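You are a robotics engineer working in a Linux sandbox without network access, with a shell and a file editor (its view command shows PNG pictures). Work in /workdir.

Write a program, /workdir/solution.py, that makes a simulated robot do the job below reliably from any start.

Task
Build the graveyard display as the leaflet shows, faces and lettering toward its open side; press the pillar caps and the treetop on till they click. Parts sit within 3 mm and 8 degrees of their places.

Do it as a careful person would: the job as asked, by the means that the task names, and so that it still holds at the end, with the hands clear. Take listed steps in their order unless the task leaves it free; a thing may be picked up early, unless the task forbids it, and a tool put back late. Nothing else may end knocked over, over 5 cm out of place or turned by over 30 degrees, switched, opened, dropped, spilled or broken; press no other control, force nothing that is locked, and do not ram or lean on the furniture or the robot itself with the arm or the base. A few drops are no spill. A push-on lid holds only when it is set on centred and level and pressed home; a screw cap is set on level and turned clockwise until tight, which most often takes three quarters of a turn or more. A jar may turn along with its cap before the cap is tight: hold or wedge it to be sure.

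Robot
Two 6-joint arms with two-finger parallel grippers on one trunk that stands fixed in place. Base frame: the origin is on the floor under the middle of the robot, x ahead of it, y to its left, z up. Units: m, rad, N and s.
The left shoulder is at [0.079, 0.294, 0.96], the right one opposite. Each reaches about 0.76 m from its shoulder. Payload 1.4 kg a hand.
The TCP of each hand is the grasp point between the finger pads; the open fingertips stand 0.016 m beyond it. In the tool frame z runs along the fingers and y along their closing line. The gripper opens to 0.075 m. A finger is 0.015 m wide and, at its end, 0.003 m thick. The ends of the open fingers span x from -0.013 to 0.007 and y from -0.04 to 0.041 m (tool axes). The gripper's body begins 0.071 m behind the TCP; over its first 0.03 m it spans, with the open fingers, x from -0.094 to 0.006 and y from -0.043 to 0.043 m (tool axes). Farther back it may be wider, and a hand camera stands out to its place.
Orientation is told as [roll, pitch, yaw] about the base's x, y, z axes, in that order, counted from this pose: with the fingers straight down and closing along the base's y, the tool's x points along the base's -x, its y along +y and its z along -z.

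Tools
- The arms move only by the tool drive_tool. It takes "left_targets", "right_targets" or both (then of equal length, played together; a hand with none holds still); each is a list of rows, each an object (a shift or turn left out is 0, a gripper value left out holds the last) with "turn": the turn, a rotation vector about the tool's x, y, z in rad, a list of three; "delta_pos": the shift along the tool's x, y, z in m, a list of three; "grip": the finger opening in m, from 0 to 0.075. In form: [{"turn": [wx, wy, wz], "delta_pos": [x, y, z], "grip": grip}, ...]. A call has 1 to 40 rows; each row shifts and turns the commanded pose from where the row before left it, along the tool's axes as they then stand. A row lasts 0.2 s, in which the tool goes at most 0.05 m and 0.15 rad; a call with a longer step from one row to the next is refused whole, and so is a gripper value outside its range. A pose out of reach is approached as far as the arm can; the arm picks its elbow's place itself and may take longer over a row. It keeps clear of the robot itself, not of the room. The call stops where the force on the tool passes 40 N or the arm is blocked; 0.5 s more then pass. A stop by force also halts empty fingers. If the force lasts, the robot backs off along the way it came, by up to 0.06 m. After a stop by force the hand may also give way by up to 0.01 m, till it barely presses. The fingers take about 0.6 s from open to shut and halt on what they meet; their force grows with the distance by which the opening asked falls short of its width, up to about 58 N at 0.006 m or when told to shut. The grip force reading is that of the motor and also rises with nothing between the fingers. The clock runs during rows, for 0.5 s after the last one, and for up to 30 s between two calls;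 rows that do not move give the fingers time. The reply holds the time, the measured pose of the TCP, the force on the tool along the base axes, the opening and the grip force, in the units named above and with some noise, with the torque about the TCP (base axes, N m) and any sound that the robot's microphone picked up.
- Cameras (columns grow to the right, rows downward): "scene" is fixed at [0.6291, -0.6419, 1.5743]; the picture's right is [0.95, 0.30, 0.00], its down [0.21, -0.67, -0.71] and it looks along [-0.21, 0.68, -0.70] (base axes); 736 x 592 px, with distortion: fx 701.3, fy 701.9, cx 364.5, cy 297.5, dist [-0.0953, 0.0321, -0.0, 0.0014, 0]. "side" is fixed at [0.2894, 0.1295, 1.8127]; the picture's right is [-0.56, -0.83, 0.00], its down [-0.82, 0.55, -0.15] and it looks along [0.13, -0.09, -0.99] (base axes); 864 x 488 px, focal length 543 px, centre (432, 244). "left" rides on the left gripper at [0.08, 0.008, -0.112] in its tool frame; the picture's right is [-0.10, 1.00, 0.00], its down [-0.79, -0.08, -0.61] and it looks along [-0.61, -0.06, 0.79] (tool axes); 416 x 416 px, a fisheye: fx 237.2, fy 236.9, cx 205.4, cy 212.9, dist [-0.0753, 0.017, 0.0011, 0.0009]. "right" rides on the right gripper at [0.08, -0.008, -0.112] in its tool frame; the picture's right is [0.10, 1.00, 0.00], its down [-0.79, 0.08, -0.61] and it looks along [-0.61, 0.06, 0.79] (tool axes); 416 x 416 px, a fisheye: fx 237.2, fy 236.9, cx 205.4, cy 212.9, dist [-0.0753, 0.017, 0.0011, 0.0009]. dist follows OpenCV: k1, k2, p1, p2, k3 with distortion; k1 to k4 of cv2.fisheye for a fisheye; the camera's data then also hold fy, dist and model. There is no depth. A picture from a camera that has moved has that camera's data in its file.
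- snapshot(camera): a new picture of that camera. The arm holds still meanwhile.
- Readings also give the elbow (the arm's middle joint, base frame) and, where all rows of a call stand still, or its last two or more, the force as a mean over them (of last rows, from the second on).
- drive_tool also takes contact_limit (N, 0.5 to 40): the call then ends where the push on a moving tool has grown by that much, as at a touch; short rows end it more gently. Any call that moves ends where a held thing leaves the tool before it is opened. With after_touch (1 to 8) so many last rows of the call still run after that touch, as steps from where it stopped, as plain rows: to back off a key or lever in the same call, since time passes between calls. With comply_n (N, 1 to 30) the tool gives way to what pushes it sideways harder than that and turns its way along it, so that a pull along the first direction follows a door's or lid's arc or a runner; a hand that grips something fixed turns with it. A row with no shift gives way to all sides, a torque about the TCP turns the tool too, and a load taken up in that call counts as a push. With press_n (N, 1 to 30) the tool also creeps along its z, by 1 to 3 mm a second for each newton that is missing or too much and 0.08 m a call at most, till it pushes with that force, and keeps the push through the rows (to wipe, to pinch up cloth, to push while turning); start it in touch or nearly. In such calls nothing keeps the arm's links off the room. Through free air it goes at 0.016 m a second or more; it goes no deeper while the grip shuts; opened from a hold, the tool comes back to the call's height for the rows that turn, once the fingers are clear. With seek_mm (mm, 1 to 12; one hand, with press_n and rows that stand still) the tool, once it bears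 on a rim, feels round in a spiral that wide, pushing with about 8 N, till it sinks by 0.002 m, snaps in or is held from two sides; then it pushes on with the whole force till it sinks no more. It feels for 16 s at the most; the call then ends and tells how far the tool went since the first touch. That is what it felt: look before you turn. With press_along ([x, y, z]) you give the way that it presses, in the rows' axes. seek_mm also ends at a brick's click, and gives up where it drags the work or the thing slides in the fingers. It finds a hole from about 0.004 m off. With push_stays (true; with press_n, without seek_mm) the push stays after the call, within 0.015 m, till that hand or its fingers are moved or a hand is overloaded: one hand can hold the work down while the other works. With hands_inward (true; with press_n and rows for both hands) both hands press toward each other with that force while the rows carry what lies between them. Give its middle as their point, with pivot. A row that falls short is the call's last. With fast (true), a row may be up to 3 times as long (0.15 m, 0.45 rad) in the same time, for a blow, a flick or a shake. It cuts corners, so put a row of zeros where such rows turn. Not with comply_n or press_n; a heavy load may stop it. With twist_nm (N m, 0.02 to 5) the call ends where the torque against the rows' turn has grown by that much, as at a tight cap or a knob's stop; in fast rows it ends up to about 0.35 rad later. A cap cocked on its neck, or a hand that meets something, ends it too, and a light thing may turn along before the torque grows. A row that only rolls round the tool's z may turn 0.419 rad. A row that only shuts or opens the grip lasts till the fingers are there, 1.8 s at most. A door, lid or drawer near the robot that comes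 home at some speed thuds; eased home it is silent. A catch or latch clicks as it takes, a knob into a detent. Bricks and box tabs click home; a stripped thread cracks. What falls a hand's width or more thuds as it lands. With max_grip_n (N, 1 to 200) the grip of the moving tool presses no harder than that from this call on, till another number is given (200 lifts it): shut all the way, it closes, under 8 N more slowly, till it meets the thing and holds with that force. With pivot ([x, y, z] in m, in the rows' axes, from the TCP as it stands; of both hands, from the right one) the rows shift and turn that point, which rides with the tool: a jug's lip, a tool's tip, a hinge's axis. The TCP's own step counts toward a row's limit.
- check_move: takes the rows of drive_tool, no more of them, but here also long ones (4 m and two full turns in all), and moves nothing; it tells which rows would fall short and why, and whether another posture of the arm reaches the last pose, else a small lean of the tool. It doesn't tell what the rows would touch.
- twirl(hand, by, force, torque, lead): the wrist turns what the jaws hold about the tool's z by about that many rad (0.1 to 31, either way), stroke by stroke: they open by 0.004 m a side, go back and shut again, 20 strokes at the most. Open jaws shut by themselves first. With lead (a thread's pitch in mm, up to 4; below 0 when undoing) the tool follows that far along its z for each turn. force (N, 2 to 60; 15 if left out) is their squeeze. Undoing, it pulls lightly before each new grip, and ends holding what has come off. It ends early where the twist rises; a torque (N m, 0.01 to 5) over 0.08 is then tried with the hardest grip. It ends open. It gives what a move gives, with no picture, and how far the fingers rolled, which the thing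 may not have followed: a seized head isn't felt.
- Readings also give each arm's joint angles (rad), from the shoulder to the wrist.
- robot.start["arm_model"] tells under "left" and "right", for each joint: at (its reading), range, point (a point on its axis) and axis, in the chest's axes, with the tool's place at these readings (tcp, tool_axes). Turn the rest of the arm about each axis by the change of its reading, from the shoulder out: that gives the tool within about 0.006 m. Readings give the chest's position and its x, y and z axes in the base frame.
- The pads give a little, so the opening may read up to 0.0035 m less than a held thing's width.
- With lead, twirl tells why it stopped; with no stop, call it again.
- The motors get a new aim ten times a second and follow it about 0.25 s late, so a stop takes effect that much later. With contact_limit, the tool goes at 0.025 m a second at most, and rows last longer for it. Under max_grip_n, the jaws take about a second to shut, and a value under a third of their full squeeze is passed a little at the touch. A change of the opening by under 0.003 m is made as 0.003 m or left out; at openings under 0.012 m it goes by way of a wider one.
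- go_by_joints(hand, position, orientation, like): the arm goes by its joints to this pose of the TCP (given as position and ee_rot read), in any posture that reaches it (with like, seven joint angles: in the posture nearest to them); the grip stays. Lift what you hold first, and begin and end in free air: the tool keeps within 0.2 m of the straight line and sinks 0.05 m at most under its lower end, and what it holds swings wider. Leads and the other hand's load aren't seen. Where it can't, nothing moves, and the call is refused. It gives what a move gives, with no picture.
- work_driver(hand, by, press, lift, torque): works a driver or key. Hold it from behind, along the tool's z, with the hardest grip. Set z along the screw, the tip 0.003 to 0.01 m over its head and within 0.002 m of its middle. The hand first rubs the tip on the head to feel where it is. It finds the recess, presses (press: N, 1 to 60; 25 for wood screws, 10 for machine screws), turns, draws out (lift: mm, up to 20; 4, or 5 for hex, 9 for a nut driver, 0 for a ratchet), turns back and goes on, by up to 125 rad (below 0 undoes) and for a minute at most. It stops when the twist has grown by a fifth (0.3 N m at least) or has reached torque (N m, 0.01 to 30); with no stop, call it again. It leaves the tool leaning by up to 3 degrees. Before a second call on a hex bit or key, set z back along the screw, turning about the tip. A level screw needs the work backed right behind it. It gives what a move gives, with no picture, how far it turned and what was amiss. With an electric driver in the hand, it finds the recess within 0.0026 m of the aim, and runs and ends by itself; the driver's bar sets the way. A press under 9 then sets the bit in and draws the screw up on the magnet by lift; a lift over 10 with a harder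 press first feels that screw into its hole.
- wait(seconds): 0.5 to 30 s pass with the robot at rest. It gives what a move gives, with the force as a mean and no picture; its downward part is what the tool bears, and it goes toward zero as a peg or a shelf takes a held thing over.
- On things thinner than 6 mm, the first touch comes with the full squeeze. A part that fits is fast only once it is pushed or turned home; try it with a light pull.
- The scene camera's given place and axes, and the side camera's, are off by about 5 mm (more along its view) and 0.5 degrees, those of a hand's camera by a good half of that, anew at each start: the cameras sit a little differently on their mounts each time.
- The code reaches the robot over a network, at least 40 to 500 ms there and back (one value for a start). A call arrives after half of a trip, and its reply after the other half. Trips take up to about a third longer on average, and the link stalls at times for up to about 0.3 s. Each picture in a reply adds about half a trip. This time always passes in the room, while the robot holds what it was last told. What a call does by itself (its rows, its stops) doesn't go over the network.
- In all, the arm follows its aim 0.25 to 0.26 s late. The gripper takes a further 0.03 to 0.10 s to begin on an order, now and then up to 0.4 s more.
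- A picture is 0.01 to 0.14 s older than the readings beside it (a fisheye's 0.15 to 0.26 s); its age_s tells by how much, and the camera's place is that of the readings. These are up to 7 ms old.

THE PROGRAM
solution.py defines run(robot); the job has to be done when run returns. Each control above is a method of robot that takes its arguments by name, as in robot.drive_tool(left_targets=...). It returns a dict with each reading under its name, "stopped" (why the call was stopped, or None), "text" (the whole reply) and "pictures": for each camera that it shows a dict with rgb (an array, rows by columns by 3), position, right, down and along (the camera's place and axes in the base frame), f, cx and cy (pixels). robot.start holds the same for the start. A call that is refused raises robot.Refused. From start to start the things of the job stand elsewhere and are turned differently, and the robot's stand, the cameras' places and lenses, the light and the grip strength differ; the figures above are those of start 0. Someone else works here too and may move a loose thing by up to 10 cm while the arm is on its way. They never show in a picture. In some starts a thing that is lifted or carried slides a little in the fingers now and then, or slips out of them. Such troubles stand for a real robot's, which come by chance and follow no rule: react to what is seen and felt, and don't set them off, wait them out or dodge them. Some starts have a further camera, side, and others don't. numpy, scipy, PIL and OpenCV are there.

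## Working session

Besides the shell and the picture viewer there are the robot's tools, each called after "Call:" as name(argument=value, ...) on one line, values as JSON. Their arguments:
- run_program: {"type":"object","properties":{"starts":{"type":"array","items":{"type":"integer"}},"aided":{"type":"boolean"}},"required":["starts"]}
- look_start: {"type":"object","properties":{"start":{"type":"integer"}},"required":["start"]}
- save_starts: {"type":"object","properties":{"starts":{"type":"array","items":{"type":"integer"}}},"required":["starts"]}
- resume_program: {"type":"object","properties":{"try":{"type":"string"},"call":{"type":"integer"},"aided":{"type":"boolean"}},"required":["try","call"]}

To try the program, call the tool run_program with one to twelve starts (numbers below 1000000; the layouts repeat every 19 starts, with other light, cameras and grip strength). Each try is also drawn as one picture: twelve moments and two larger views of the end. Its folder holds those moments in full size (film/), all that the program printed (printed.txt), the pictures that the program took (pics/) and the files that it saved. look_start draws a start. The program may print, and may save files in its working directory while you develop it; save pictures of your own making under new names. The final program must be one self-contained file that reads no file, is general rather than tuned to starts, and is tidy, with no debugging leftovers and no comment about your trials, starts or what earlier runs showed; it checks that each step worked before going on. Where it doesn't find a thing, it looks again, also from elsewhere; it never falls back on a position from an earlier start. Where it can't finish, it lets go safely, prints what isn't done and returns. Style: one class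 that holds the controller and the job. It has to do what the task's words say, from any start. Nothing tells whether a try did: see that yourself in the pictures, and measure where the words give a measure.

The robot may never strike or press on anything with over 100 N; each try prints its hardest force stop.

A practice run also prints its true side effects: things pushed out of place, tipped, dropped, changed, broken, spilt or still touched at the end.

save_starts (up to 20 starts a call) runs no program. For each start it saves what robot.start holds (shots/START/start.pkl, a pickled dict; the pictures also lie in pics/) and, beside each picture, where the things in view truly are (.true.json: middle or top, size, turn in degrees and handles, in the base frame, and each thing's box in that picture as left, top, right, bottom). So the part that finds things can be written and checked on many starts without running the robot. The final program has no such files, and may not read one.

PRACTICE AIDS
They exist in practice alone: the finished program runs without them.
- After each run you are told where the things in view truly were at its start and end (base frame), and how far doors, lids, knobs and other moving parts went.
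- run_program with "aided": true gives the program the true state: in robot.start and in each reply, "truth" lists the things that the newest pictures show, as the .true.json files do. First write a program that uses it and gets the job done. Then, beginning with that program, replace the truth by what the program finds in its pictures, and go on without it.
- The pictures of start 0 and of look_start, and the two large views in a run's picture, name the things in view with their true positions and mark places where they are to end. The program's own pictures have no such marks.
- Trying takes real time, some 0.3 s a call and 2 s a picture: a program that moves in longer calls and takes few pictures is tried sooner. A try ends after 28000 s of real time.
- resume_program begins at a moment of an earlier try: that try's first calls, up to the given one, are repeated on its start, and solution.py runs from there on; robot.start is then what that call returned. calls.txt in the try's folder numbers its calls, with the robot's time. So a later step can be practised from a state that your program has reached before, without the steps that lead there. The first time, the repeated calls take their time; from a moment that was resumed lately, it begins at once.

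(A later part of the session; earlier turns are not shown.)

```bash
cd /workdir && cat src/f_find.py tools/off.py tools/brief.py tools/pic.py tools/lines.sh tools/res.sh tools/mk.sh
```

```text
    # ------------------------------------------------------------ finding things

    def survey(self):
        """Find the bench and everything on it, and learn the arms' flaws on the way."""
        for arm in self.arms:
            self.park(arm)
        views, need = [], None
        for arm in self.arms:
            views.append(self.overview(arm))
            self.find_leaflet(views)
            cells = self.ground(0.02)
            need = np.ones(len(cells))[:, None] * np.ones(len(SIDES)) if need is None else need
            views += islice(self.views_of(cells, need, [arm]), 7)
            self.find_leaflet(views)
            self.park(arm)
        self.discover(views)
        self.surveyed = True

    def overview(self, arm):
        """A view from high up in which the plinth and the bench are recognised."""
        for number, (bearing, tilt) in enumerate(((-40, 25), (-25, 35), (-55, 25), (-35, 10))):
            place = arm_root(arm.side)[:3, 3] + rot_z(arm.side * bearing * DEG) @ (0.32, 0, 0.02)
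            self.travel(arm, pose(place, hand_turn(arm.side * (bearing + 15) * DEG, tilt * DEG)), WIDE, 3)
            view = self.snapshot(arm)
            if number == 0:
                self.study_hand(view)
            if self.watch_plinth(view) and (not self.rack.lost or self.find_bench(view)):
                return self.observe(view, False)
        raise RuntimeError("the plinth and the bench are not in sight")

    def watch_plinth(self, view):
        """Track the plinth in a view, or look for it anew. Tells whether the view shows it."""
        if not self.plinth.lost:
            expect(view, self.scene(view, self.parts + [self.plinth]))
            if self.in_sight(view, self.plinth) < 1500:
                return False
            self.loosen(self.plinth, (0.1, 0.1, 0, 0, 0, 0.05))
            if self.track(view, self.plinth, (5, 5, 0, 0, 0, 3)):
                return True
        dots, self.plinth.lost = self.plinth.kind.dots, True
        expect(view, self.scene(view, self.parts))
        grid = np.array([pose((x, y, TABLE)) for x in np.arange(0.24, 0.84, 0.03) for y in np.arange(-0.45, 0.5, 0.03)])
        starts = best_of([view], dots, grid, 1) @ FACE_SPINS[:18:6]
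        place = best_of([view], dots, climb([view], dots, starts, sliding(25, 15), self.chance, 30), 1)
        place = best_of([view], dots, climb([view], dots, place @ FACE_SPINS[::18], tumbling(4, 2), self.chance, 40), 1)[0]
        gain, covered, _ = support([view], dots, place[None])[:, 0]
        if gain < 0.35 * covered or covered < 2500:
            return False
        self.reset(self.plinth, None, pose((*place[:2, 3], TABLE), rot_z(yaw_of(place))), (25, 25, 0, 0, 0, 4))
        self.plinth.lost = not self.track(view, self.plinth, (5, 5, 0, 0, 0, 3))
        return not self.plinth.lost

    def find_bench(self, view):
        """Find the table with its rack and stand, on which the plinth lies."""
        expect(view, self.scene(view))
        view.explained[:] = 0.5
        middle = self.where(self.plinth)[:3, 3]
        grid = np.array([pose(middle, rot_z(yaw * DEG)) @ pose((-x, -y, 0)) for yaw in range(-170, 0, 10)
                         for x in np.arange(0, 0.45, 0.03) for y in np.arange(-0.16, 0.06, 0.03)])
        places = climb([view], LANDMARKS, best_of([view], LANDMARKS, grid, 6), sliding(15, 4), self.chance, 24)
        place = best_of([view], LANDMARKS, places, 1)
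        gain, covered, _ = support([view], LANDMARKS, place)[:, 0]
        self.note("bench", place[0, :3, 3] * 1e3, yaw_of(place[0]) / DEG, gain, covered)
        if gain < 0.1 * covered:
            return False
        self.reset(self.rack, None, place[0], (5, 5, 0, 0, 0, 1.5))
        self.reset(self.stand, None, place[0] @ STAND_ON_BENCH, (6, 6, 0, 0, 0, 2))
        return True

    def find_leaflet(self, views):
        self.recall(views, [self.leaflet])
        starts = self.where(self.rack) @ np.array([pose((x, 0.095, 0)) for x in (0.14, 0.22)])
        places = climb(views, LEAFLET_FOOT, starts, sliding(20, 2), self.chance, 20, 10)
        self.reset(self.leaflet, None, best_of(views, LEAFLET_FOOT, places, 1)[0], (3, 3, 0, 0, 0, 1))

    def recall(self, views, without=()):
        """Bring earlier views up to date with what is known now."""
        for view in views:
            view.pose = self.where(self.rack) @ view.from_rack
            expect(view, self.scene(view, without))

    def observe(self, view, with_plinth=True):
        """Learn from a view what it tells of the known things."""
        if with_plinth:
            self.watch_plinth(view)
        for holder in (self.rack, self.stand):
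            self.adopt([view], self.seat_guesses([slot for slot in SLOTS if getattr(self, slot.base) is holder]))
            expect(view, self.scene(view, self.parts + [holder]))
            if self.in_sight(view, holder) > 1000:
                self.track(view, holder, (0, 0, 0, 0, 0, 0))
        self.notice_gaps(view)
        view.from_rack = self.relate(self.rack, view.arm.camera)[0]
        return view

    def ground(self, spacing):
        """A grid of points just above the table, the plinth, the rack and the stand."""
        grid = np.stack(np.meshgrid(np.arange(-0.122, 0.56, spacing), np.arange(-0.245, 0.245, spacing), [0], indexing="ij"), -1)
        points = apply(self.where(self.rack), grid.reshape(-1, 3))
        for holder in (self.plinth, self.rack, self.stand):
            body, local = holder.shape.solids[0].corners, apply(inverse(self.where(holder)), points)
            points[np.all(np.abs(local[:, :2]) < body.max(0)[:2], 1) & (not holder.lost), 2] = TABLE + body[:, 2].max()
        return points + Z * GROUND_RISE

    def views_of(self, points, need, arms, near=0.22):
        """Yield views, each from where a camera sees most of the points from the sides that are still needed."""
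        while True:
            options = [self.vantage(arm, points, need, near) for arm in arms]
            best = max(options, key=lambda option: option.worth * (1 if option.arm.parked else 1.3))
            if best.worth <= 0:
                return
            arm = best.arm
            need *= (1 - 0.85 * best.sights) * (1 - 0.4 * best.sights.max(1, keepdims=True))
            self.park(self.other(arm))
            self.travel(arm, best.tool, None if arm.held else WIDE, 3)
            yield self.observe(self.snapshot(arm))

    def vantage(self, arm, points, need, near):
        """The best of many random poses for an arm's camera."""
        count, chance = 1500, self.chance
        aims = points[chance.choice(len(points), count, p=need.sum(1) / need.sum())]
        bearings = np.arctan2(*(aims - arm.root.place[:3, 3]).T[1::-1]) + chance.normal(0, 0.9, count)
        angles = np.c_[bearings, -chance.uniform(-0.3, 0.9, count), chance.normal(0, 0.25, count)]
        tools = np.tile(np.eye(4), (count, 1, 1))
        tools[:, :3, :3] = Rotation.from_euler("ZYX", angles).as_matrix() @ DOWNWARD
        rays = np.c_[chance.uniform(-0.5, 0.5, count), chance.uniform(-0.6, -0.1, count), np.ones(count)]
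        rays *= (near * chance.uniform(0.7, 1.4, count) / np.linalg.norm(rays, axis=1))[:, None]
        tools[:, :3, 3] = aims - np.einsum("nij,nj->ni", tools[:, :3, :3], apply(arm.camera.place, rays))
        postures, strain = self.strain(arm, tools)
        lowest = TABLE + (0.095 if any(thing.lost for thing in self.things) else 0.04) + 0.05 * bool(arm.held)
        kept = np.flatnonzero((strain < 1.2) & (tools[:, 2, 3] > lowest))[:150]
        if len(kept):
            kept = kept[self.room_for(arm, postures[kept], WIDE, self.obstacles([arm.held]), False, horizon=0.03) > 0.022]
        if not len(kept):
            return Record(arm=arm, worth=0)
        blank, heights = self.blank_view(arm, np.eye(4), WIDE), self.heights([arm.held])
        blank.nearness = np.where(blank.usable, draw(arm.lens, [blank.hand], (0, 0, arm.lens.width, arm.lens.height), False)[0][0], 1e3).ravel()
        best = Record(arm=arm, worth=0)
        for tool in tools[kept]:
            camera = tool @ arm.camera.place
            _, distances, clear = glimpse(blank, apply(inverse(camera), points).T)
            ways = (camera[:3, 3] - points) / distances[:, None]
            marks = points[:, None] + ways[:, None] * np.minimum(SIGHT_STEPS, distances[:, None])[..., None]
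            clear &= np.all(heights[height_cells(marks)] < marks[..., 2], 1)
            sights = np.maximum(ways @ SIDES.T, 0) ** 3 * (clear * np.minimum(near / distances, 1) ** 2)[:, None]
            if np.sum(sights * need) > best.worth:
                best = Record(arm=arm, worth=np.sum(sights * need), tool=tool, sights=sights)
        return best

    def heights(self, without):
        """A map of how high the known things stand."""
        heights = np.zeros((HEIGHT_CELLS, HEIGHT_CELLS))
        for thing in self.things:
            if not thing.lost and thing not in without:
                points = apply(self.where(thing), thing.kind.points)
                np.maximum.at(heights, height_cells(points), points[:, 2])
        return heights

    def odd_sites(self, views):
        """Points of the ground at which all views show something that is not known."""
        points, totals = self.ground(0.003), 0
        for view in views:
            pixels, distances, clear = glimpse(view, apply(inverse(view.pose), points).T)
            weights = clear / np.maximum(distances, 0.2) ** 3
            totals = totals + np.array([weights * (1 - view.explained[pixels]), weights])
        odd = (totals[0] > 0.8 * (totals[1] + 3)).reshape(len(np.arange(-0.122, 0.56, 0.003)), -1)
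        odd = blurred(odd.astype(np.float32), 2.0)
        return thinned(points[((odd == maximum_filter(odd, 5)) & (odd > 0.45)).ravel()], 0.008) - Z * GROUND_RISE

    def missing(self, kind):
        return [thing for thing in self.parts if thing.kind is kind and thing.lost]

    def seat_guesses(self, seats):
        """Guesses that lost parts stand in those of the seats that are free."""
        guesses = []
        for seat in seats:
            base, kind = getattr(self, seat.base), seat.kind
            if self.missing(kind) and not base.lost and not self.occupant(seat) and all(name in self.seated for name in seat.on):
                spins = FACE_SPINS[::3] if kind.name in ("doll", "treetop") else FACE_SPINS[:1]
                guesses += [Record(kind=kind, place=self.seat_pose(seat) @ spin, weight=1.15, base=base,
                                   spreads=(0.4, 0.4, 1, 1.5, 1.5, 8 if len(spins) > 1 else 1)) for spin in spins]
        return guesses

    def occupant(self, seat):
        """The part that stands in or just over a seat, if any."""
        middle = apply(self.where(getattr(self, seat.base)), seat.place[:3, 3])
        for thing in self.parts:
            place = self.where(thing)
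            if (thing.kind is seat.kind and not thing.lost and thing.parent not in self.arms
                    and norm((place[:3, 3] - middle) * [1, 1, 0.4]) < 0.008 and lean_of(place) < 30 * DEG):
                return thing
        return None

    def site_guesses(self, views, kind, sites, any_way):
        """Guesses that a part of this kind rests at one of the sites, or lies there in any way at all."""
        guesses, wanted = [], 4 + 3 * len(self.missing(kind))
        for up in kind.rests + [None] * any_way:
            upright = up is kind.rests[0]
            if up is None:
                turns = Rotation.random(150, random_state=self.chance).as_matrix()
            else:
                turns = [rot_z(yaw * DEG) @ turn(least_turn(up, Z)) for yaw in np.arange(0, 360 / (kind.turns if upright else 1), 22.5)]
            places = np.array([pose(site) for site in sites])[:, None] @ np.array([resting(kind.shape, r, 0, 0, 0) for r in turns])
            gains, covered, _ = support(views, kind.dots, places.reshape(-1, 4, 4)).reshape(3, len(sites), -1)
            scores = np.maximum(gains, 0) ** 2 / (covered + 1)
            chosen = [k for k in np.argsort(-scores.max(1))[:wanted] if scores[k].max() > 0]
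            if chosen:
                size = max(4, 0.2 * kind.shape.radius / MM)
                starts = places[chosen, scores[chosen].argmax(1)]
                ends = (climb(views, kind.dots, starts, tumbling(size, 14), self.chance, 40, 14) if up is None
                        else climb(views, kind.dots, starts, sliding(size, 12), self.chance))
                spreads = (3, 3, 3, 10, 10, 10) if up is None else (2, 2, 0.1, 0.1, 0.1, 6) if upright else (2, 2, 1, 6, 6, 6)
                guesses += [Record(kind=kind, place=place, weight=0.7 if up is None else 1 if upright else 0.9, base=None,
                                   spreads=spreads) for place in ends]
        return guesses

    def discover(self, views, any_way=False):
        """Give the lost parts the poses that account best for what the known scene leaves unexplained."""
        self.recall(views)
        self.adopt(views, self.seat_guesses(SLOTS))
        sites, guesses = self.odd_sites(views), self.seat_guesses(SEATS)
        for kind in KINDS.values():
            if self.missing(kind) and len(sites):
                guesses += self.site_guesses(views, kind, sites, any_way)
        self.adopt(views, guesses)

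    def adopt(self, views, guesses):
        """Accept the guesses that hold up, the best first."""
        accepted = 0
        for guess in guesses:
            guess.rated, guess.score = -1, np.inf
        while guesses:
            guess = guesses.pop(int(np.argmax([guess.score for guess in guesses])))
            kind, middle = guess.kind, apply(guess.place, guess.kind.shape.middle)
            if not self.missing(kind) or sum(other is kind and norm(middle - point) < 0.008 for other, point in self.mirages) > 1:
                continue
            if guess.rated < accepted:
                tables = [support([view], kind.dots, JITTERS @ guess.place) for view in views]
                guess.totals = sum(table[:, table[0].argmax()] for table in tables)
                guess.rated, guess.score = accepted, guess.weight * guess.totals[0]
                gain, covered, alike = guess.totals
                needed = max(120, 0.2 * covered) if guess.base in (None, self.plinth) else 150 - min(covered, 130)
                guesses += [guess] * bool(gain > needed and alike > 0.45 * covered)
                continue
            thing = min(self.missing(kind), key=lambda thing: norm(self.where(thing)[:3, 3] - middle))
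            self.reset(thing, guess.base, inverse(self.where(guess.base)) @ guess.place, guess.spreads)
            thing.faced = not kind.face
            self.note("found", thing, guess.totals)
            accepted += 1
            for view in views:
                expect(view, [Record(shape=kind.shape, place=inverse(view.pose) @ guess.place)], False)
                self.read_face(view, thing)

    def search(self, thing):
        """Look for a lost thing: first near where it was, then all over the bench."""
        thing.searches += 1
        cells = self.ground(0.02)
        distances = np.linalg.norm(cells[:, :2] - self.where(thing)[:2, 3], axis=1)
        need = np.exp(-0.5 * (distances / (0.06 * thing.searches ** 1.5)) ** 2)[:, None] * np.ones(len(SIDES)) + 1e-4
        views = []
        for view in islice(self.views_of(cells, need, self.arms), 1 + 2 * thing.searches):
            views.append(view)
            if not thing.lost:
                break
        if not self.plinth.lost:
            self.discover(views, thing.searches > 1)

    def read_face(self, view, thing):
        """Gather what a view tells of where a thing's face is."""
        if not thing.faced:
            thing.signs += face_evidence(view, thing.kind, self.where(thing) @ FACE_SPINS)

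    def inspect(self, thing):
        """Look at a thing from several sides, turning its model's face to where it most likely is, until that is plain."""
        middle = apply(self.where(thing), thing.shape.middle)
        options = np.arange(0, len(FACE_SPINS), 1 if thing.kind.name == "ghost" else len(FACE_SPINS) // 2)
        for view in islice(self.views_of((middle + Z * 0.02)[None], np.ones((1, len(SIDES))), self.arms, 0.17), 4):
            self.find_again(view, thing, (6, 6, 0.3, 0.5, 0.5, 10))
            expect(view, self.scene(view))
            self.read_face(view, thing)
            best = options[blurred(np.tile(thing.signs, 3)[None], 1.0)[0, len(FACE_SPINS) + options].argmax()]
            thing.place, thing.signs = thing.place @ FACE_SPINS[best], np.roll(thing.signs, -best)
            rivals = thing.signs[options[np.abs(wrap(options, len(FACE_SPINS))) > 9]]
            self.note("signs", thing.kind.name, best * 5, thing.signs[0], rivals.max())
            if thing.signs[0] > rivals.max() + 0.35 and (len(options) == 2 or thing.signs[0] > 0.3):
                self.loosen(thing, (0.3, 0.3, 0, 0, 0, 6))
                thing.faced = self.track(view, thing, (2, 2, 0.3, 0.5, 0.5, 10))
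                self.note("faced", thing.kind.name, yaw_of(self.where(thing)) / DEG)
                return

    def find_again(self, view, thing, slack):
        """Track a thing that the view must show."""
        if thing.lost or not self.track(view, thing, slack):
            self.mirages.append((thing.kind, apply(self.where(thing), thing.shape.middle)))
            self.lose(thing)
            raise RuntimeError(f"the {thing.kind.name} is not where it was")

# offline: exec(open('tools/off.py').read()); s=load('034_start1')
import os,glob,sys
os.environ['OPENBLAS_NUM_THREADS']='1'
exec(compile(''.join(open(f).read() for f in sorted(glob.glob('/workdir/src/[a-y]_*.py'))+['/workdir/tools/dev.py']),'/workdir/tmp/all.py','exec'))
open('/workdir/tmp/all.py','w').write(''.join(open(f).read() for f in sorted(glob.glob('/workdir/src/[a-y]_*.py'))+['/workdir/tools/dev.py']))
class NoRobot:
    start={}
    class Refused(Exception): pass
def load(run,n=None):
    fs=sorted(glob.glob(f'/workdir/runs/{run}/state_*.pkl')); f=fs[-1] if n is None else [x for x in fs if int(x[-8:-4])<=n][-1]
    print(f); return restored(Dev,NoRobot(),f)
import sys,re,glob
# usage: brief.py RUNPREFIX [level]
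lev=int(sys.argv[2]) if len(sys.argv)>2 else 1
_p=print; seen={}
def print(*a):
    k=re.sub(r'[-\d. ]+','',' '.join(map(str,a)))
    if a[0]=='==': seen.clear()
    seen[k]=seen.get(k,0)+1
    if seen[k]<=3: _p(*a, *(['(more of these hidden)'] if seen[k]==3 else []))
for d in sorted(glob.glob(f'/workdir/runs/{sys.argv[1]}*')):
    n=0; print('==',d.split('/')[-1]); tb=False; late=False; plans=0; plan=None
    for l in open(d+'/printed.txt'):
        l=re.sub(' +',' ',l.rstrip()); w=l.split()
        if l.startswith('Traceback'): tb=True
        if tb and w and 'END' not in l: print(l[:150]); continue
        if len(w)<2: continue
        if w[1]=='try': n+=1
        elif w[1]=='PLAN':
            n=0; late=True; plans+=1; plan=re.sub(r'cpu\d+ ','',l)[:115]
            if lev: print(plan); plan=None
        elif w[1]=='PLACED':
            if lev and (w[-1] in('True','False')) or 'False' in w: print('  ',n,l[:120])
        elif w[1] in('TROUBLE','!','END','GAP') or w[0] in('Not','The') or (w[1]=='FOUND' and late and lev) or (lev and w[1] in('DRAG','FACED','handle','fork')):
            if w[1]=='!' and 'snap' in l: continue
            if plan and w[1] in('TROUBLE','!'): print(plan); plan=None
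            print('  ',l[:150], f'plans {plans}' if w[1]=='END' else '')
import sys,glob,cv2,numpy as np
sys.path.insert(0,'/workdir/tools'); from tile import tile
# pic.py RUN call... : the pictures taken at these calls (snapshot calls), cropped
d='/workdir/runs/'+sys.argv[1]; snaps=[int(l.split()[0]) for l in open(d+'/calls.txt') if 'snapshot' in l]
fs=[f for f in sorted(glob.glob(d+'/pics/*.png')) if '/000_' not in f and '_end' not in f]
full='full' in sys.argv; snaps=snaps[-len(fs):]; ims=[]; names=[]
for n in [int(x) for x in sys.argv[2:] if x!='full']:
    k=int(np.argmin(np.abs(np.array(snaps)-n))); im=cv2.imread(fs[k])[::-1,::-1]
    im=im if full else cv2.resize(im[120:340,100:320],None,fx=1.5,fy=1.5,interpolation=cv2.INTER_CUBIC)
    ims.append((255*(im/255.)**.7).astype('uint8')); names.append(str(snaps[k]))
print(len(fs),len(snaps)); cv2.imwrite('/workdir/tmp/a.png',tile(ims,4 if not full else 3,names))
#!/bin/bash
# lines.sh RUN from to
awk -v a=$2 -v b=$3 'NF>1 && $1+0>=a && $1+0<=b' /workdir/runs/$1/printed.txt | sed 's/  */ /g' | cut -c1-${4:-130}
#!/bin/bash
# res.sh RUN CALL [pics]
cd /workdir; (printf "STATE='/workdir/runs/$1/state_%04d.pkl'; PICS=${3:-False}\n" $2; cat tmp/r.py) > tmp/r2.py; ls runs/$1/state_$(printf %04d $2).pkl && tools/mk.sh tmp/r2.py
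#!/bin/bash
cd /workdir; (echo "import os; os.environ['OPENBLAS_NUM_THREADS']='1'"; cat src/[a-y]_*.py tools/dev.py $1) > /workdir/solution.py; python -m pyflakes solution.py 2>/dev/null | grep -i undefined; python -c "import ast;ast.parse(open('/workdir/solution.py').read())"
```

View /workdir/start0/pics/000_scene.png

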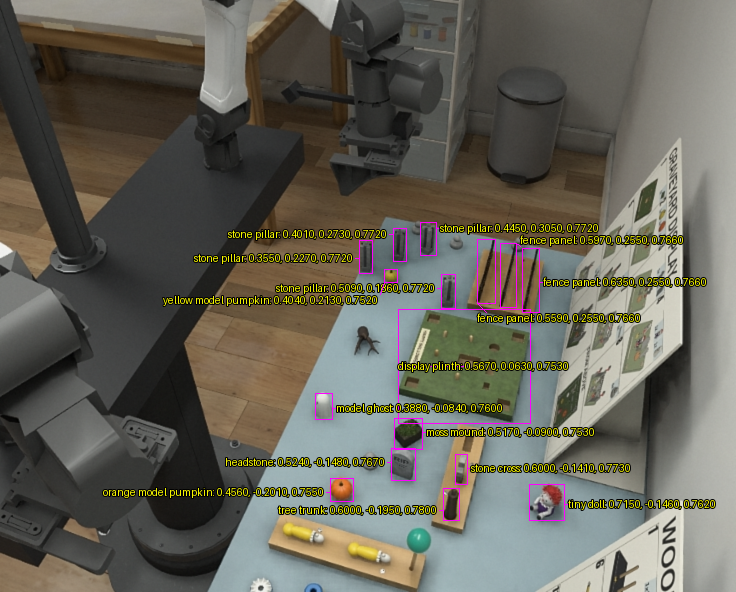

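```bash
cd /workdir && cat tmp/t76.py; cat tmp/r.py; ls runs/035_start0/state* runs/035_start2/state* | head -8; ls runs/033*/state* | head -20; tools/lines.sh 035_start0 0 2000 | grep -v "^[0-9]* *\(plinth\|rack\|stand\) q" | head -50
```

```text
exec(open('/workdir/tools/off.py').read())
s=load('035_start2'); t=s.all('headstone')[0]; t.failures=1; s.busy=t
print(s.where(t)); g=grasp_table(t.kind); st=s.source_station(t,g); print(np.isfinite(st.costs).sum((1,2)))
obs=s.obstacles([t]); names=['beam','furn']+[x.kind.name for x in s.things if x is not t and not x.lost]
for i,arm in enumerate(s.arms):
    for f,v in np.argwhere(np.isfinite(st.costs[i])):
        T=st.place@g.tools[f,v]; P,strain=s.strain(arm,approaches(T[None],.045)[:,0]); print(arm.name,'tilt %.0f'%(180-lean_of(T)/DEG),'bear %.0f'%(np.arctan2(T[1,2],T[0,2])/DEG),g.spots[f][2],'%.1f'%strain.max(),[(n,round(float(r),1)) for n,o in zip(names,obs) for r in [s.room_for(arm,P,.039,[o]).min()*1e3] if r<1][:3])
seat=SEATS[4]; s.note('plan',t,'x',s.plan([t],s.seat_pose(seat)@FACE_SPINS[:1],seat))
s=load('035_start0'); shift=s.better_place()[0]; g=grasp_table(s.plinth.kind); print(g.costs.shape, np.unique(g.widths))
st=s.source_station(s.plinth,g); print(np.isfinite(st.costs).sum((1,2))); st.costs+=s.make_station(g,shifted(st.place,shift)).costs; print(np.isfinite(st.costs).sum((1,2)))
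obs=s.obstacles([s.plinth]); names=['beam','furn']+[x.kind.name for x in s.things if x is not s.plinth and not x.lost]
for i,arm in enumerate(s.arms):
    for f,v in np.argwhere(np.isfinite(st.costs[i]))[:12]:
        T=st.place@g.tools[f,v]; P,strain=s.strain(arm,approaches(T[None],.045)[:,0]); print(arm.name,'tilt %.0f'%(180-lean_of(T)/DEG),'bear %.0f'%(np.arctan2(T[1,2],T[0,2])/DEG),g.spots[f][2],'%.1f'%strain.max(),[(n,round(float(r),1)) for n,o in zip(names,obs) for r in [s.room_for(arm,P,g.openings[f,v],[o]).min()*1e3] if r<1][:3])
def run(robot):
    import traceback
    s=restored(Dev,robot,STATE); s.pics=PICS
    try: s.build()
    except Exception: print(traceback.format_exc(-3))
    s.say('END t',s.robot.t,'cpu %.0f'%time.process_time(),'mem',resource.getrusage(0).ru_maxrss//1000)
    print('\n'*3000)
runs/035_start0/state_0000.pkl
runs/035_start0/state_0036.pkl
runs/035_start0/state_0053.pkl
runs/035_start0/state_0055.pkl
runs/035_start2/state_0000.pkl
runs/035_start2/state_0036.pkl
runs/035_start2/state_0095.pkl
runs/035_start2/state_0118.pkl
runs/033_start0/state_0036.pkl
runs/033_start0/state_0043.pkl
runs/033_start1/state_0036.pkl
runs/033_start1/state_0042.pkl
runs/033_start15/state_0037.pkl
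runs/033_start15/state_0049.pkl
runs/033_start7/state_0036.pkl
runs/033_start7/state_0044.pkl
runs/033_start9/state_0036.pkl
runs/033_start9/state_0048.pkl
4 bench [603.4 261.3 740.0] -89.59 8395.35 32960.80
4 FOUND fence [603.4 261.3 744.0] up [0.0 0.0 1.0] yaw -90 [144.3 539.8 430.5] err[-2.3 -4.8 0.0]
4 FOUND fence [641.6 261.5 744.0] up [0.0 0.0 1.0] yaw -90 [73.0 353.4 263.2] err[-2.1 -4.5 0.0]
4 FOUND fence [565.2 261.0 744.0] up [0.0 0.0 1.0] yaw -90 [33.1 606.6 415.2] err[-2.5 -5.1 0.0]
4 FOUND trunk [609.6 -189.0 744.0] up [0.0 0.0 1.0] yaw -90 [103.0 125.3 122.6] err[2.0 -1.8 -0.5]
4 FOUND cross [609.2 -134.7 744.0] up [0.0 0.0 1.0] yaw -90 [85.5 169.6 124.2] err[1.6 -1.5 -0.2]
36 FOUND pillar [511.9 185.1 740.0] up [0.0 0.0 1.0] yaw 16 [6714.4 9196.1 8423.1] err[1.5 1.2 0.1]
36 FOUND treetop [396.3 79.5 748.3] up [-0.1 -1.0 0.1] yaw -149 [5774.7 6923.7 6214.7] 
36 FOUND headstone [521.8 -149.7 740.0] up [0.0 0.0 1.0] yaw 173 [4781.0 6741.1 5940.7] err[-3.6 0.4 0.3]
36 FOUND mound [516.8 -93.0 740.0] up [0.0 0.0 1.0] yaw -38 [4389.8 6005.1 4863.2] err[-1.6 -0.9 0.2]
36 FOUND pillar [449.9 305.4 740.0] up [0.0 0.0 1.0] yaw 68 [4083.0 5721.7 5357.5] err[3.5 2.5 0.1]
36 FOUND ghost [387.3 -84.0 740.0] up [0.0 0.0 1.0] yaw 130 [3472.4 4172.1 3917.7] err[-2.1 2.1 -0.5]
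36 FOUND pillar [405.0 273.4 740.0] up [0.0 0.0 1.0] yaw 2 [3422.2 4819.9 4412.7] err[2.6 2.4 0.1]
36 FOUND orange pumpkin [453.6 -202.3 740.0] up [0.0 0.0 1.0] yaw -5 [3202.2 4177.6 3442.4] err[-3.7 0.7 -0.5]
36 FOUND cap [476.9 -147.0 740.0] up [0.0 0.0 1.0] yaw 28 [2752.6 3326.7 3165.8] 
36 FOUND pillar [357.7 228.0 740.0] up [0.0 0.0 1.0] yaw 2 [2501.5 4720.2 4260.8] err[1.3 3.1 0.1]
36 FOUND cap [497.2 336.1 740.0] up [0.0 0.0 1.0] yaw 44 [2315.5 2748.2 2602.3] 
36 FOUND yellow pumpkin [406.9 214.9 740.0] up [0.0 0.0 1.0] yaw -5 [2004.4 2725.1 2176.6] err[1.5 4.0 0.0]
36 FOUND doll [717.7 -150.4 740.0] up [0.0 0.0 1.0] yaw -49 [1835.0 5184.5 3337.3] err[-0.5 -4.0 0.5]
36 FOUND cap [606.6 363.4 740.0] up [0.0 0.0 1.0] yaw -15 [1276.0 1774.8 1592.7] 
36 FOUND cap [421.0 356.1 740.0] up [0.0 0.0 1.0] yaw 6 [925.4 1173.0 1069.1] 
36 DRAG [-135.2 -35.0 0.0] 62.67 2.50 ['treetop']
36 PLAN t112 cpu20 aside treetop [396.3 79.5] left cost 1.4 to [445.9 248.4] tilts 6 6 w17 z6 lean False
38 treetop q0.20 s0.7 b0.91 
40 landed [-1.7 0.6 -2.6 0.1 0.5 0.3] [2.1 -1.2 0.1]
42 landed [-3.4 1.2 -1.3 0.4 0.7 -0.0] [-0.5 1.3 1.3]
44 landed [-0.5 -1.0 1.2 -0.3 0.0 -0.0] [1.2 0.5 1.0]
45 grip 16.0 of 17.0, 58.1 N
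47 treetop q0.62 s2.6 b0.75 held [5.6 -0.0 9.9]
49 treetop q0.38 s1.3 b0.87 held [5.3 0.1 9.8]
53 treetop q0.20 s0.5 b0.88 
53 DRAG [-135.1 -35.1 0.0] 62.59 1.80 []
53 TROUBLE the plinth cannot be brought within reach
55 DRAG [-135.1 -35.1 0.0] 62.59 1.80 []
55 TROUBLE the plinth cannot be brought within reach
55 DRAG [-135.1 -35.1 0.0] 62.59 1.80 []
55 TROUBLE the plinth cannot be brought within reach
55 DRAG [-135.1 -35.1 0.0] 62.59 1.80 []
55 TROUBLE the plinth cannot be brought within reach
55 DRAG [-135.1 -35.1 0.0] 62.59 1.80 []
55 TROUBLE the plinth cannot be brought within reach
55 DRAG [-135.1 -35.1 0.0] 62.59 1.80 []
55 TROUBLE the plinth cannot be brought within reach
55 DRAG [-135.1 -35.1 0.0] 62.59 1.80 []
55 TROUBLE the plinth cannot be brought within reach
55 DRAG [-135.1 -35.1 0.0] 62.59 1.80 []
55 TROUBLE the plinth cannot be brought within reach
55 DRAG [-135.1 -35.1 0.0] 62.59 1.80 []
55 TROUBLE the plinth cannot be brought within reach
55 DRAG [-135.1 -35.1 0.0] 62.59 1.80 []
```

```bash
cd /workdir && tools/lines.sh 035_start1 365 480 150 | head -170
```

```text
366 pillar q0.08 s1.3 b0.75 err[1.3 1.7 0.1] held [15.1 0.4 55.9]
366 plinth q0.15 s2.9 b0.43 
368 hover [-1.9 0.9 6.6] aside [0.0 0.0] F 0.05
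369 pillar q0.08 s0.8 b0.72 err[-1.6 -1.2 -0.1] held [15.1 0.3 56.1]
369 plinth q0.17 s3.0 b0.43 
371 hover [1.1 -0.7 0.4] aside [0.0 0.0] F 0.2
372 try [0.6 -0.5 -3.0] aside [0.0 0.0] F 0.9
373 down [-0.4 -1.1 0.5] aside [0.0 0.0] F 6.2
376 plinth q0.15 s1.2 b0.47 
376 pillar q0.05 s0.5 b0.58 err[-1.3 0.3 0.1]
376 PLACED front right pillar [0.1 0.0 0.0 0.2 0.1 0.7] True
376 PLAN t839 cpu65 back fence [467.1 197.2] left cost 1.5 to back fence tilts 30 30 w4 z32 lean False
378 fence q0.25 s3.7 b0.28 err[2.8 0.2 0.0]
380 landed [-1.3 -0.1 -1.1 -0.3 0.5 -0.1] [-0.9 1.1 0.5]
381 grip 3.0 of 4.0, 53.5 N
383 fence q0.43 s2.8 b0.32 err[2.2 1.7 -1.7] held [15.5 0.0 36.7]
385 fence q0.28 s8.9 b0.70 err[2.5 0.5 -0.9] held [14.3 0.0 37.5]
385 plinth q0.16 s3.5 b0.51 
385 pillar q0.10 s1.9 b0.50 err[1.1 -1.4 0.1]
385 pillar q0.17 s0.7 b0.54 err[-1.0 -1.3 0.2]
387 hover [-0.3 -0.4 11.7] aside [0.0 0.0] F -0.15
388 fence q0.28 s5.7 b0.57 err[2.0 0.4 11.9] held [9.7 0.7 26.0]
388 plinth q0.16 s3.3 b0.51 
388 pillar q0.11 s1.3 b0.51 err[1.6 -1.2 -0.2]
388 pillar q0.29 s2.9 b0.37 err[0.0 -1.3 -0.8]
390 hover [1.3 0.2 2.6] aside [0.0 0.0] F 0.2
391 try [1.1 1.1 -2.8] aside [0.0 0.0] F -1.4
393 hover [-0.7 1.2 -2.4] aside [0.0 0.0] F 0.0
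394 try [1.7 0.1 -0.8] aside [0.0 0.0] F -0.3
396 hover [-1.5 2.1 -4.3] aside [0.0 -0.2] F 0.5
399 hover [-2.1 1.4 -1.4] aside [0.0 -0.2] F 0.5
401 hover [-2.8 0.2 -10.5] aside [0.0 -0.2] F -0.8
404 hover [-0.0 -1.4 10.3] aside [0.0 -0.2] F 0.7
405 fence q0.28 s3.9 b0.54 err[-0.7 6.4 17.3] held [9.4 1.5 20.5]
405 plinth q0.15 s1.8 b0.54 
405 pillar q0.11 s0.4 b0.53 err[1.5 -1.3 -0.1]
405 pillar q0.22 s2.5 b0.20 err[-2.0 2.1 -3.9]
407 hover [6.9 1.1 8.5] aside [0.0 -0.2] F 4.9
409 hover [5.1 2.1 8.3] aside [0.0 -0.2] F 3.9
411 hover [-1.1 0.9 -1.2] aside [0.0 -0.2] F -0.6
412 try [-0.3 1.4 -2.3] aside [0.0 -0.2] F 0.3
414 hover [-1.0 0.7 -0.4] aside [0.0 -0.2] F 0.6
415 try [0.2 1.2 -3.1] aside [0.0 -0.2] F -1.0
416 down [-0.9 3.6 23.9] aside [0.0 -0.2] F 10.3
419 hover [-0.8 -0.3 1.8] aside [0.0 -0.5] F 0.9
420 try [-0.4 0.9 -1.4] aside [0.0 -0.5] F -0.2
423 hover [-1.2 -1.3 5.7] aside [0.0 -0.5] F 0.34
424 fence q0.25 s2.9 b0.58 err[1.9 4.3 16.9] held [8.9 1.7 20.2]
424 plinth q0.15 s2.1 b0.52 
424 pillar q0.10 s0.9 b0.63 err[0.7 -0.5 -0.1]
424 pillar q0.32 s3.1 b0.14 err[0.1 1.0 -1.0]
426 hover [1.3 1.1 0.7] aside [0.0 -0.5] F 0.9
428 hover [0.8 0.9 -1.0] aside [0.2 -0.5] F 0.2
429 try [1.9 2.3 -2.6] aside [0.2 -0.5] F -0.3
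431 hover [1.2 0.5 -4.6] aside [0.2 -0.5] F 0.1
432 try [2.6 1.8 -3.6] aside [0.2 -0.5] F -1.0
433 down [0.2 4.4 23.0] aside [0.2 -0.5] F 7.8
436 hover [0.7 -0.2 -0.4] aside [0.2 -0.8] F 1.2
437 try [1.5 0.9 -1.8] aside [0.2 -0.8] F -0.3
439 hover [-0.8 -0.0 -2.8] aside [0.0 -0.8] F 0.5
440 try [-1.1 -0.5 -4.0] aside [0.0 -0.8] F -0.6
441 down [-1.3 1.4 23.0] aside [0.0 -0.8] F 11.1
443 TROUBLE the fence does not go in
443 PLAN t964 cpu69 back fence [526.4 12.4] left cost 1.2 to back fence tilts 30 30 w4 z32 lean False
445 fence q0.30 s3.5 b0.67 err[2.4 3.8 18.0] held [8.8 1.8 19.9]
445 plinth q0.15 s3.1 b0.52 
445 pillar q0.10 s1.1 b0.48 err[1.1 0.3 -0.1]
445 pillar q0.20 s1.9 b0.51 err[0.6 1.0 -0.1]
447 hover [6.9 -4.0 21.5] aside [0.0 0.0] F 4.32
448 fence q0.32 s3.1 b0.51 err[1.7 4.3 17.9] held [8.6 2.0 19.5]
448 plinth q0.14 s2.7 b0.53 
448 pillar q0.10 s1.8 b0.54 err[1.3 -1.0 -0.1]
448 pillar q0.37 s3.4 b0.38 err[-0.8 -0.3 -1.1]
450 hover [10.3 -7.3 19.3] aside [0.0 0.0] F 5.3
452 hover [8.2 -5.6 19.3] aside [0.0 0.0] F 5.5
454 hover [6.9 -5.4 18.7] aside [0.0 0.0] F 4.2
456 hover [4.6 -4.2 18.8] aside [0.0 0.0] F 5.3
458 hover [4.1 -3.8 18.3] aside [0.0 0.0] F 5.4
460 hover [-4.1 7.7 4.4] aside [0.0 0.0] F 0.33
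461 fence q0.31 s7.4 b0.53 err[-0.9 5.0 17.8] held [8.2 1.9 19.0]
461 plinth q0.19 s3.6 b0.51 
461 pillar q0.47 s3.6 b0.33 err[2.4 -3.4 -1.1]
461 pillar q0.44 s3.7 b-0.00 err[1.5 -0.1 -1.2]
463 hover [-1.8 4.1 2.1] aside [0.0 0.0] F 0.4
465 hover [-5.1 3.8 -2.0] aside [0.0 0.0] F 0.1
467 hover [-6.2 4.7 -2.6] aside [0.0 0.0] F 0.2
469 hover [-6.4 4.7 -1.9] aside [0.0 0.0] F 0.3
471 hover [-5.7 4.1 -2.8] aside [0.0 0.0] F 1.7
473 hover [-5.0 3.6 3.0] aside [0.0 0.0] F 0.37
474 fence q0.27 s4.4 b0.69 err[-3.5 6.4 29.7] held [3.1 2.1 9.7]
474 plinth q0.15 s3.0 b0.51 
474 pillar q0.20 s2.0 b0.59 err[0.7 -1.0 -1.2]
474 pillar q0.64 s1.1 b0.11 err[-0.1 2.1 -1.3]
476 hover [-0.4 1.9 -0.7] aside [0.0 0.0] F 0.0
478 hover [-0.4 1.4 0.1] aside [0.0 0.0] F 1.1
479 try [-0.2 1.8 -0.6] aside [0.0 0.0] F 2.7
```

```bash
cd /workdir && python tools/pic.py 035_start1 378 383 385 388 405 424 full
```

```text
137 137
```

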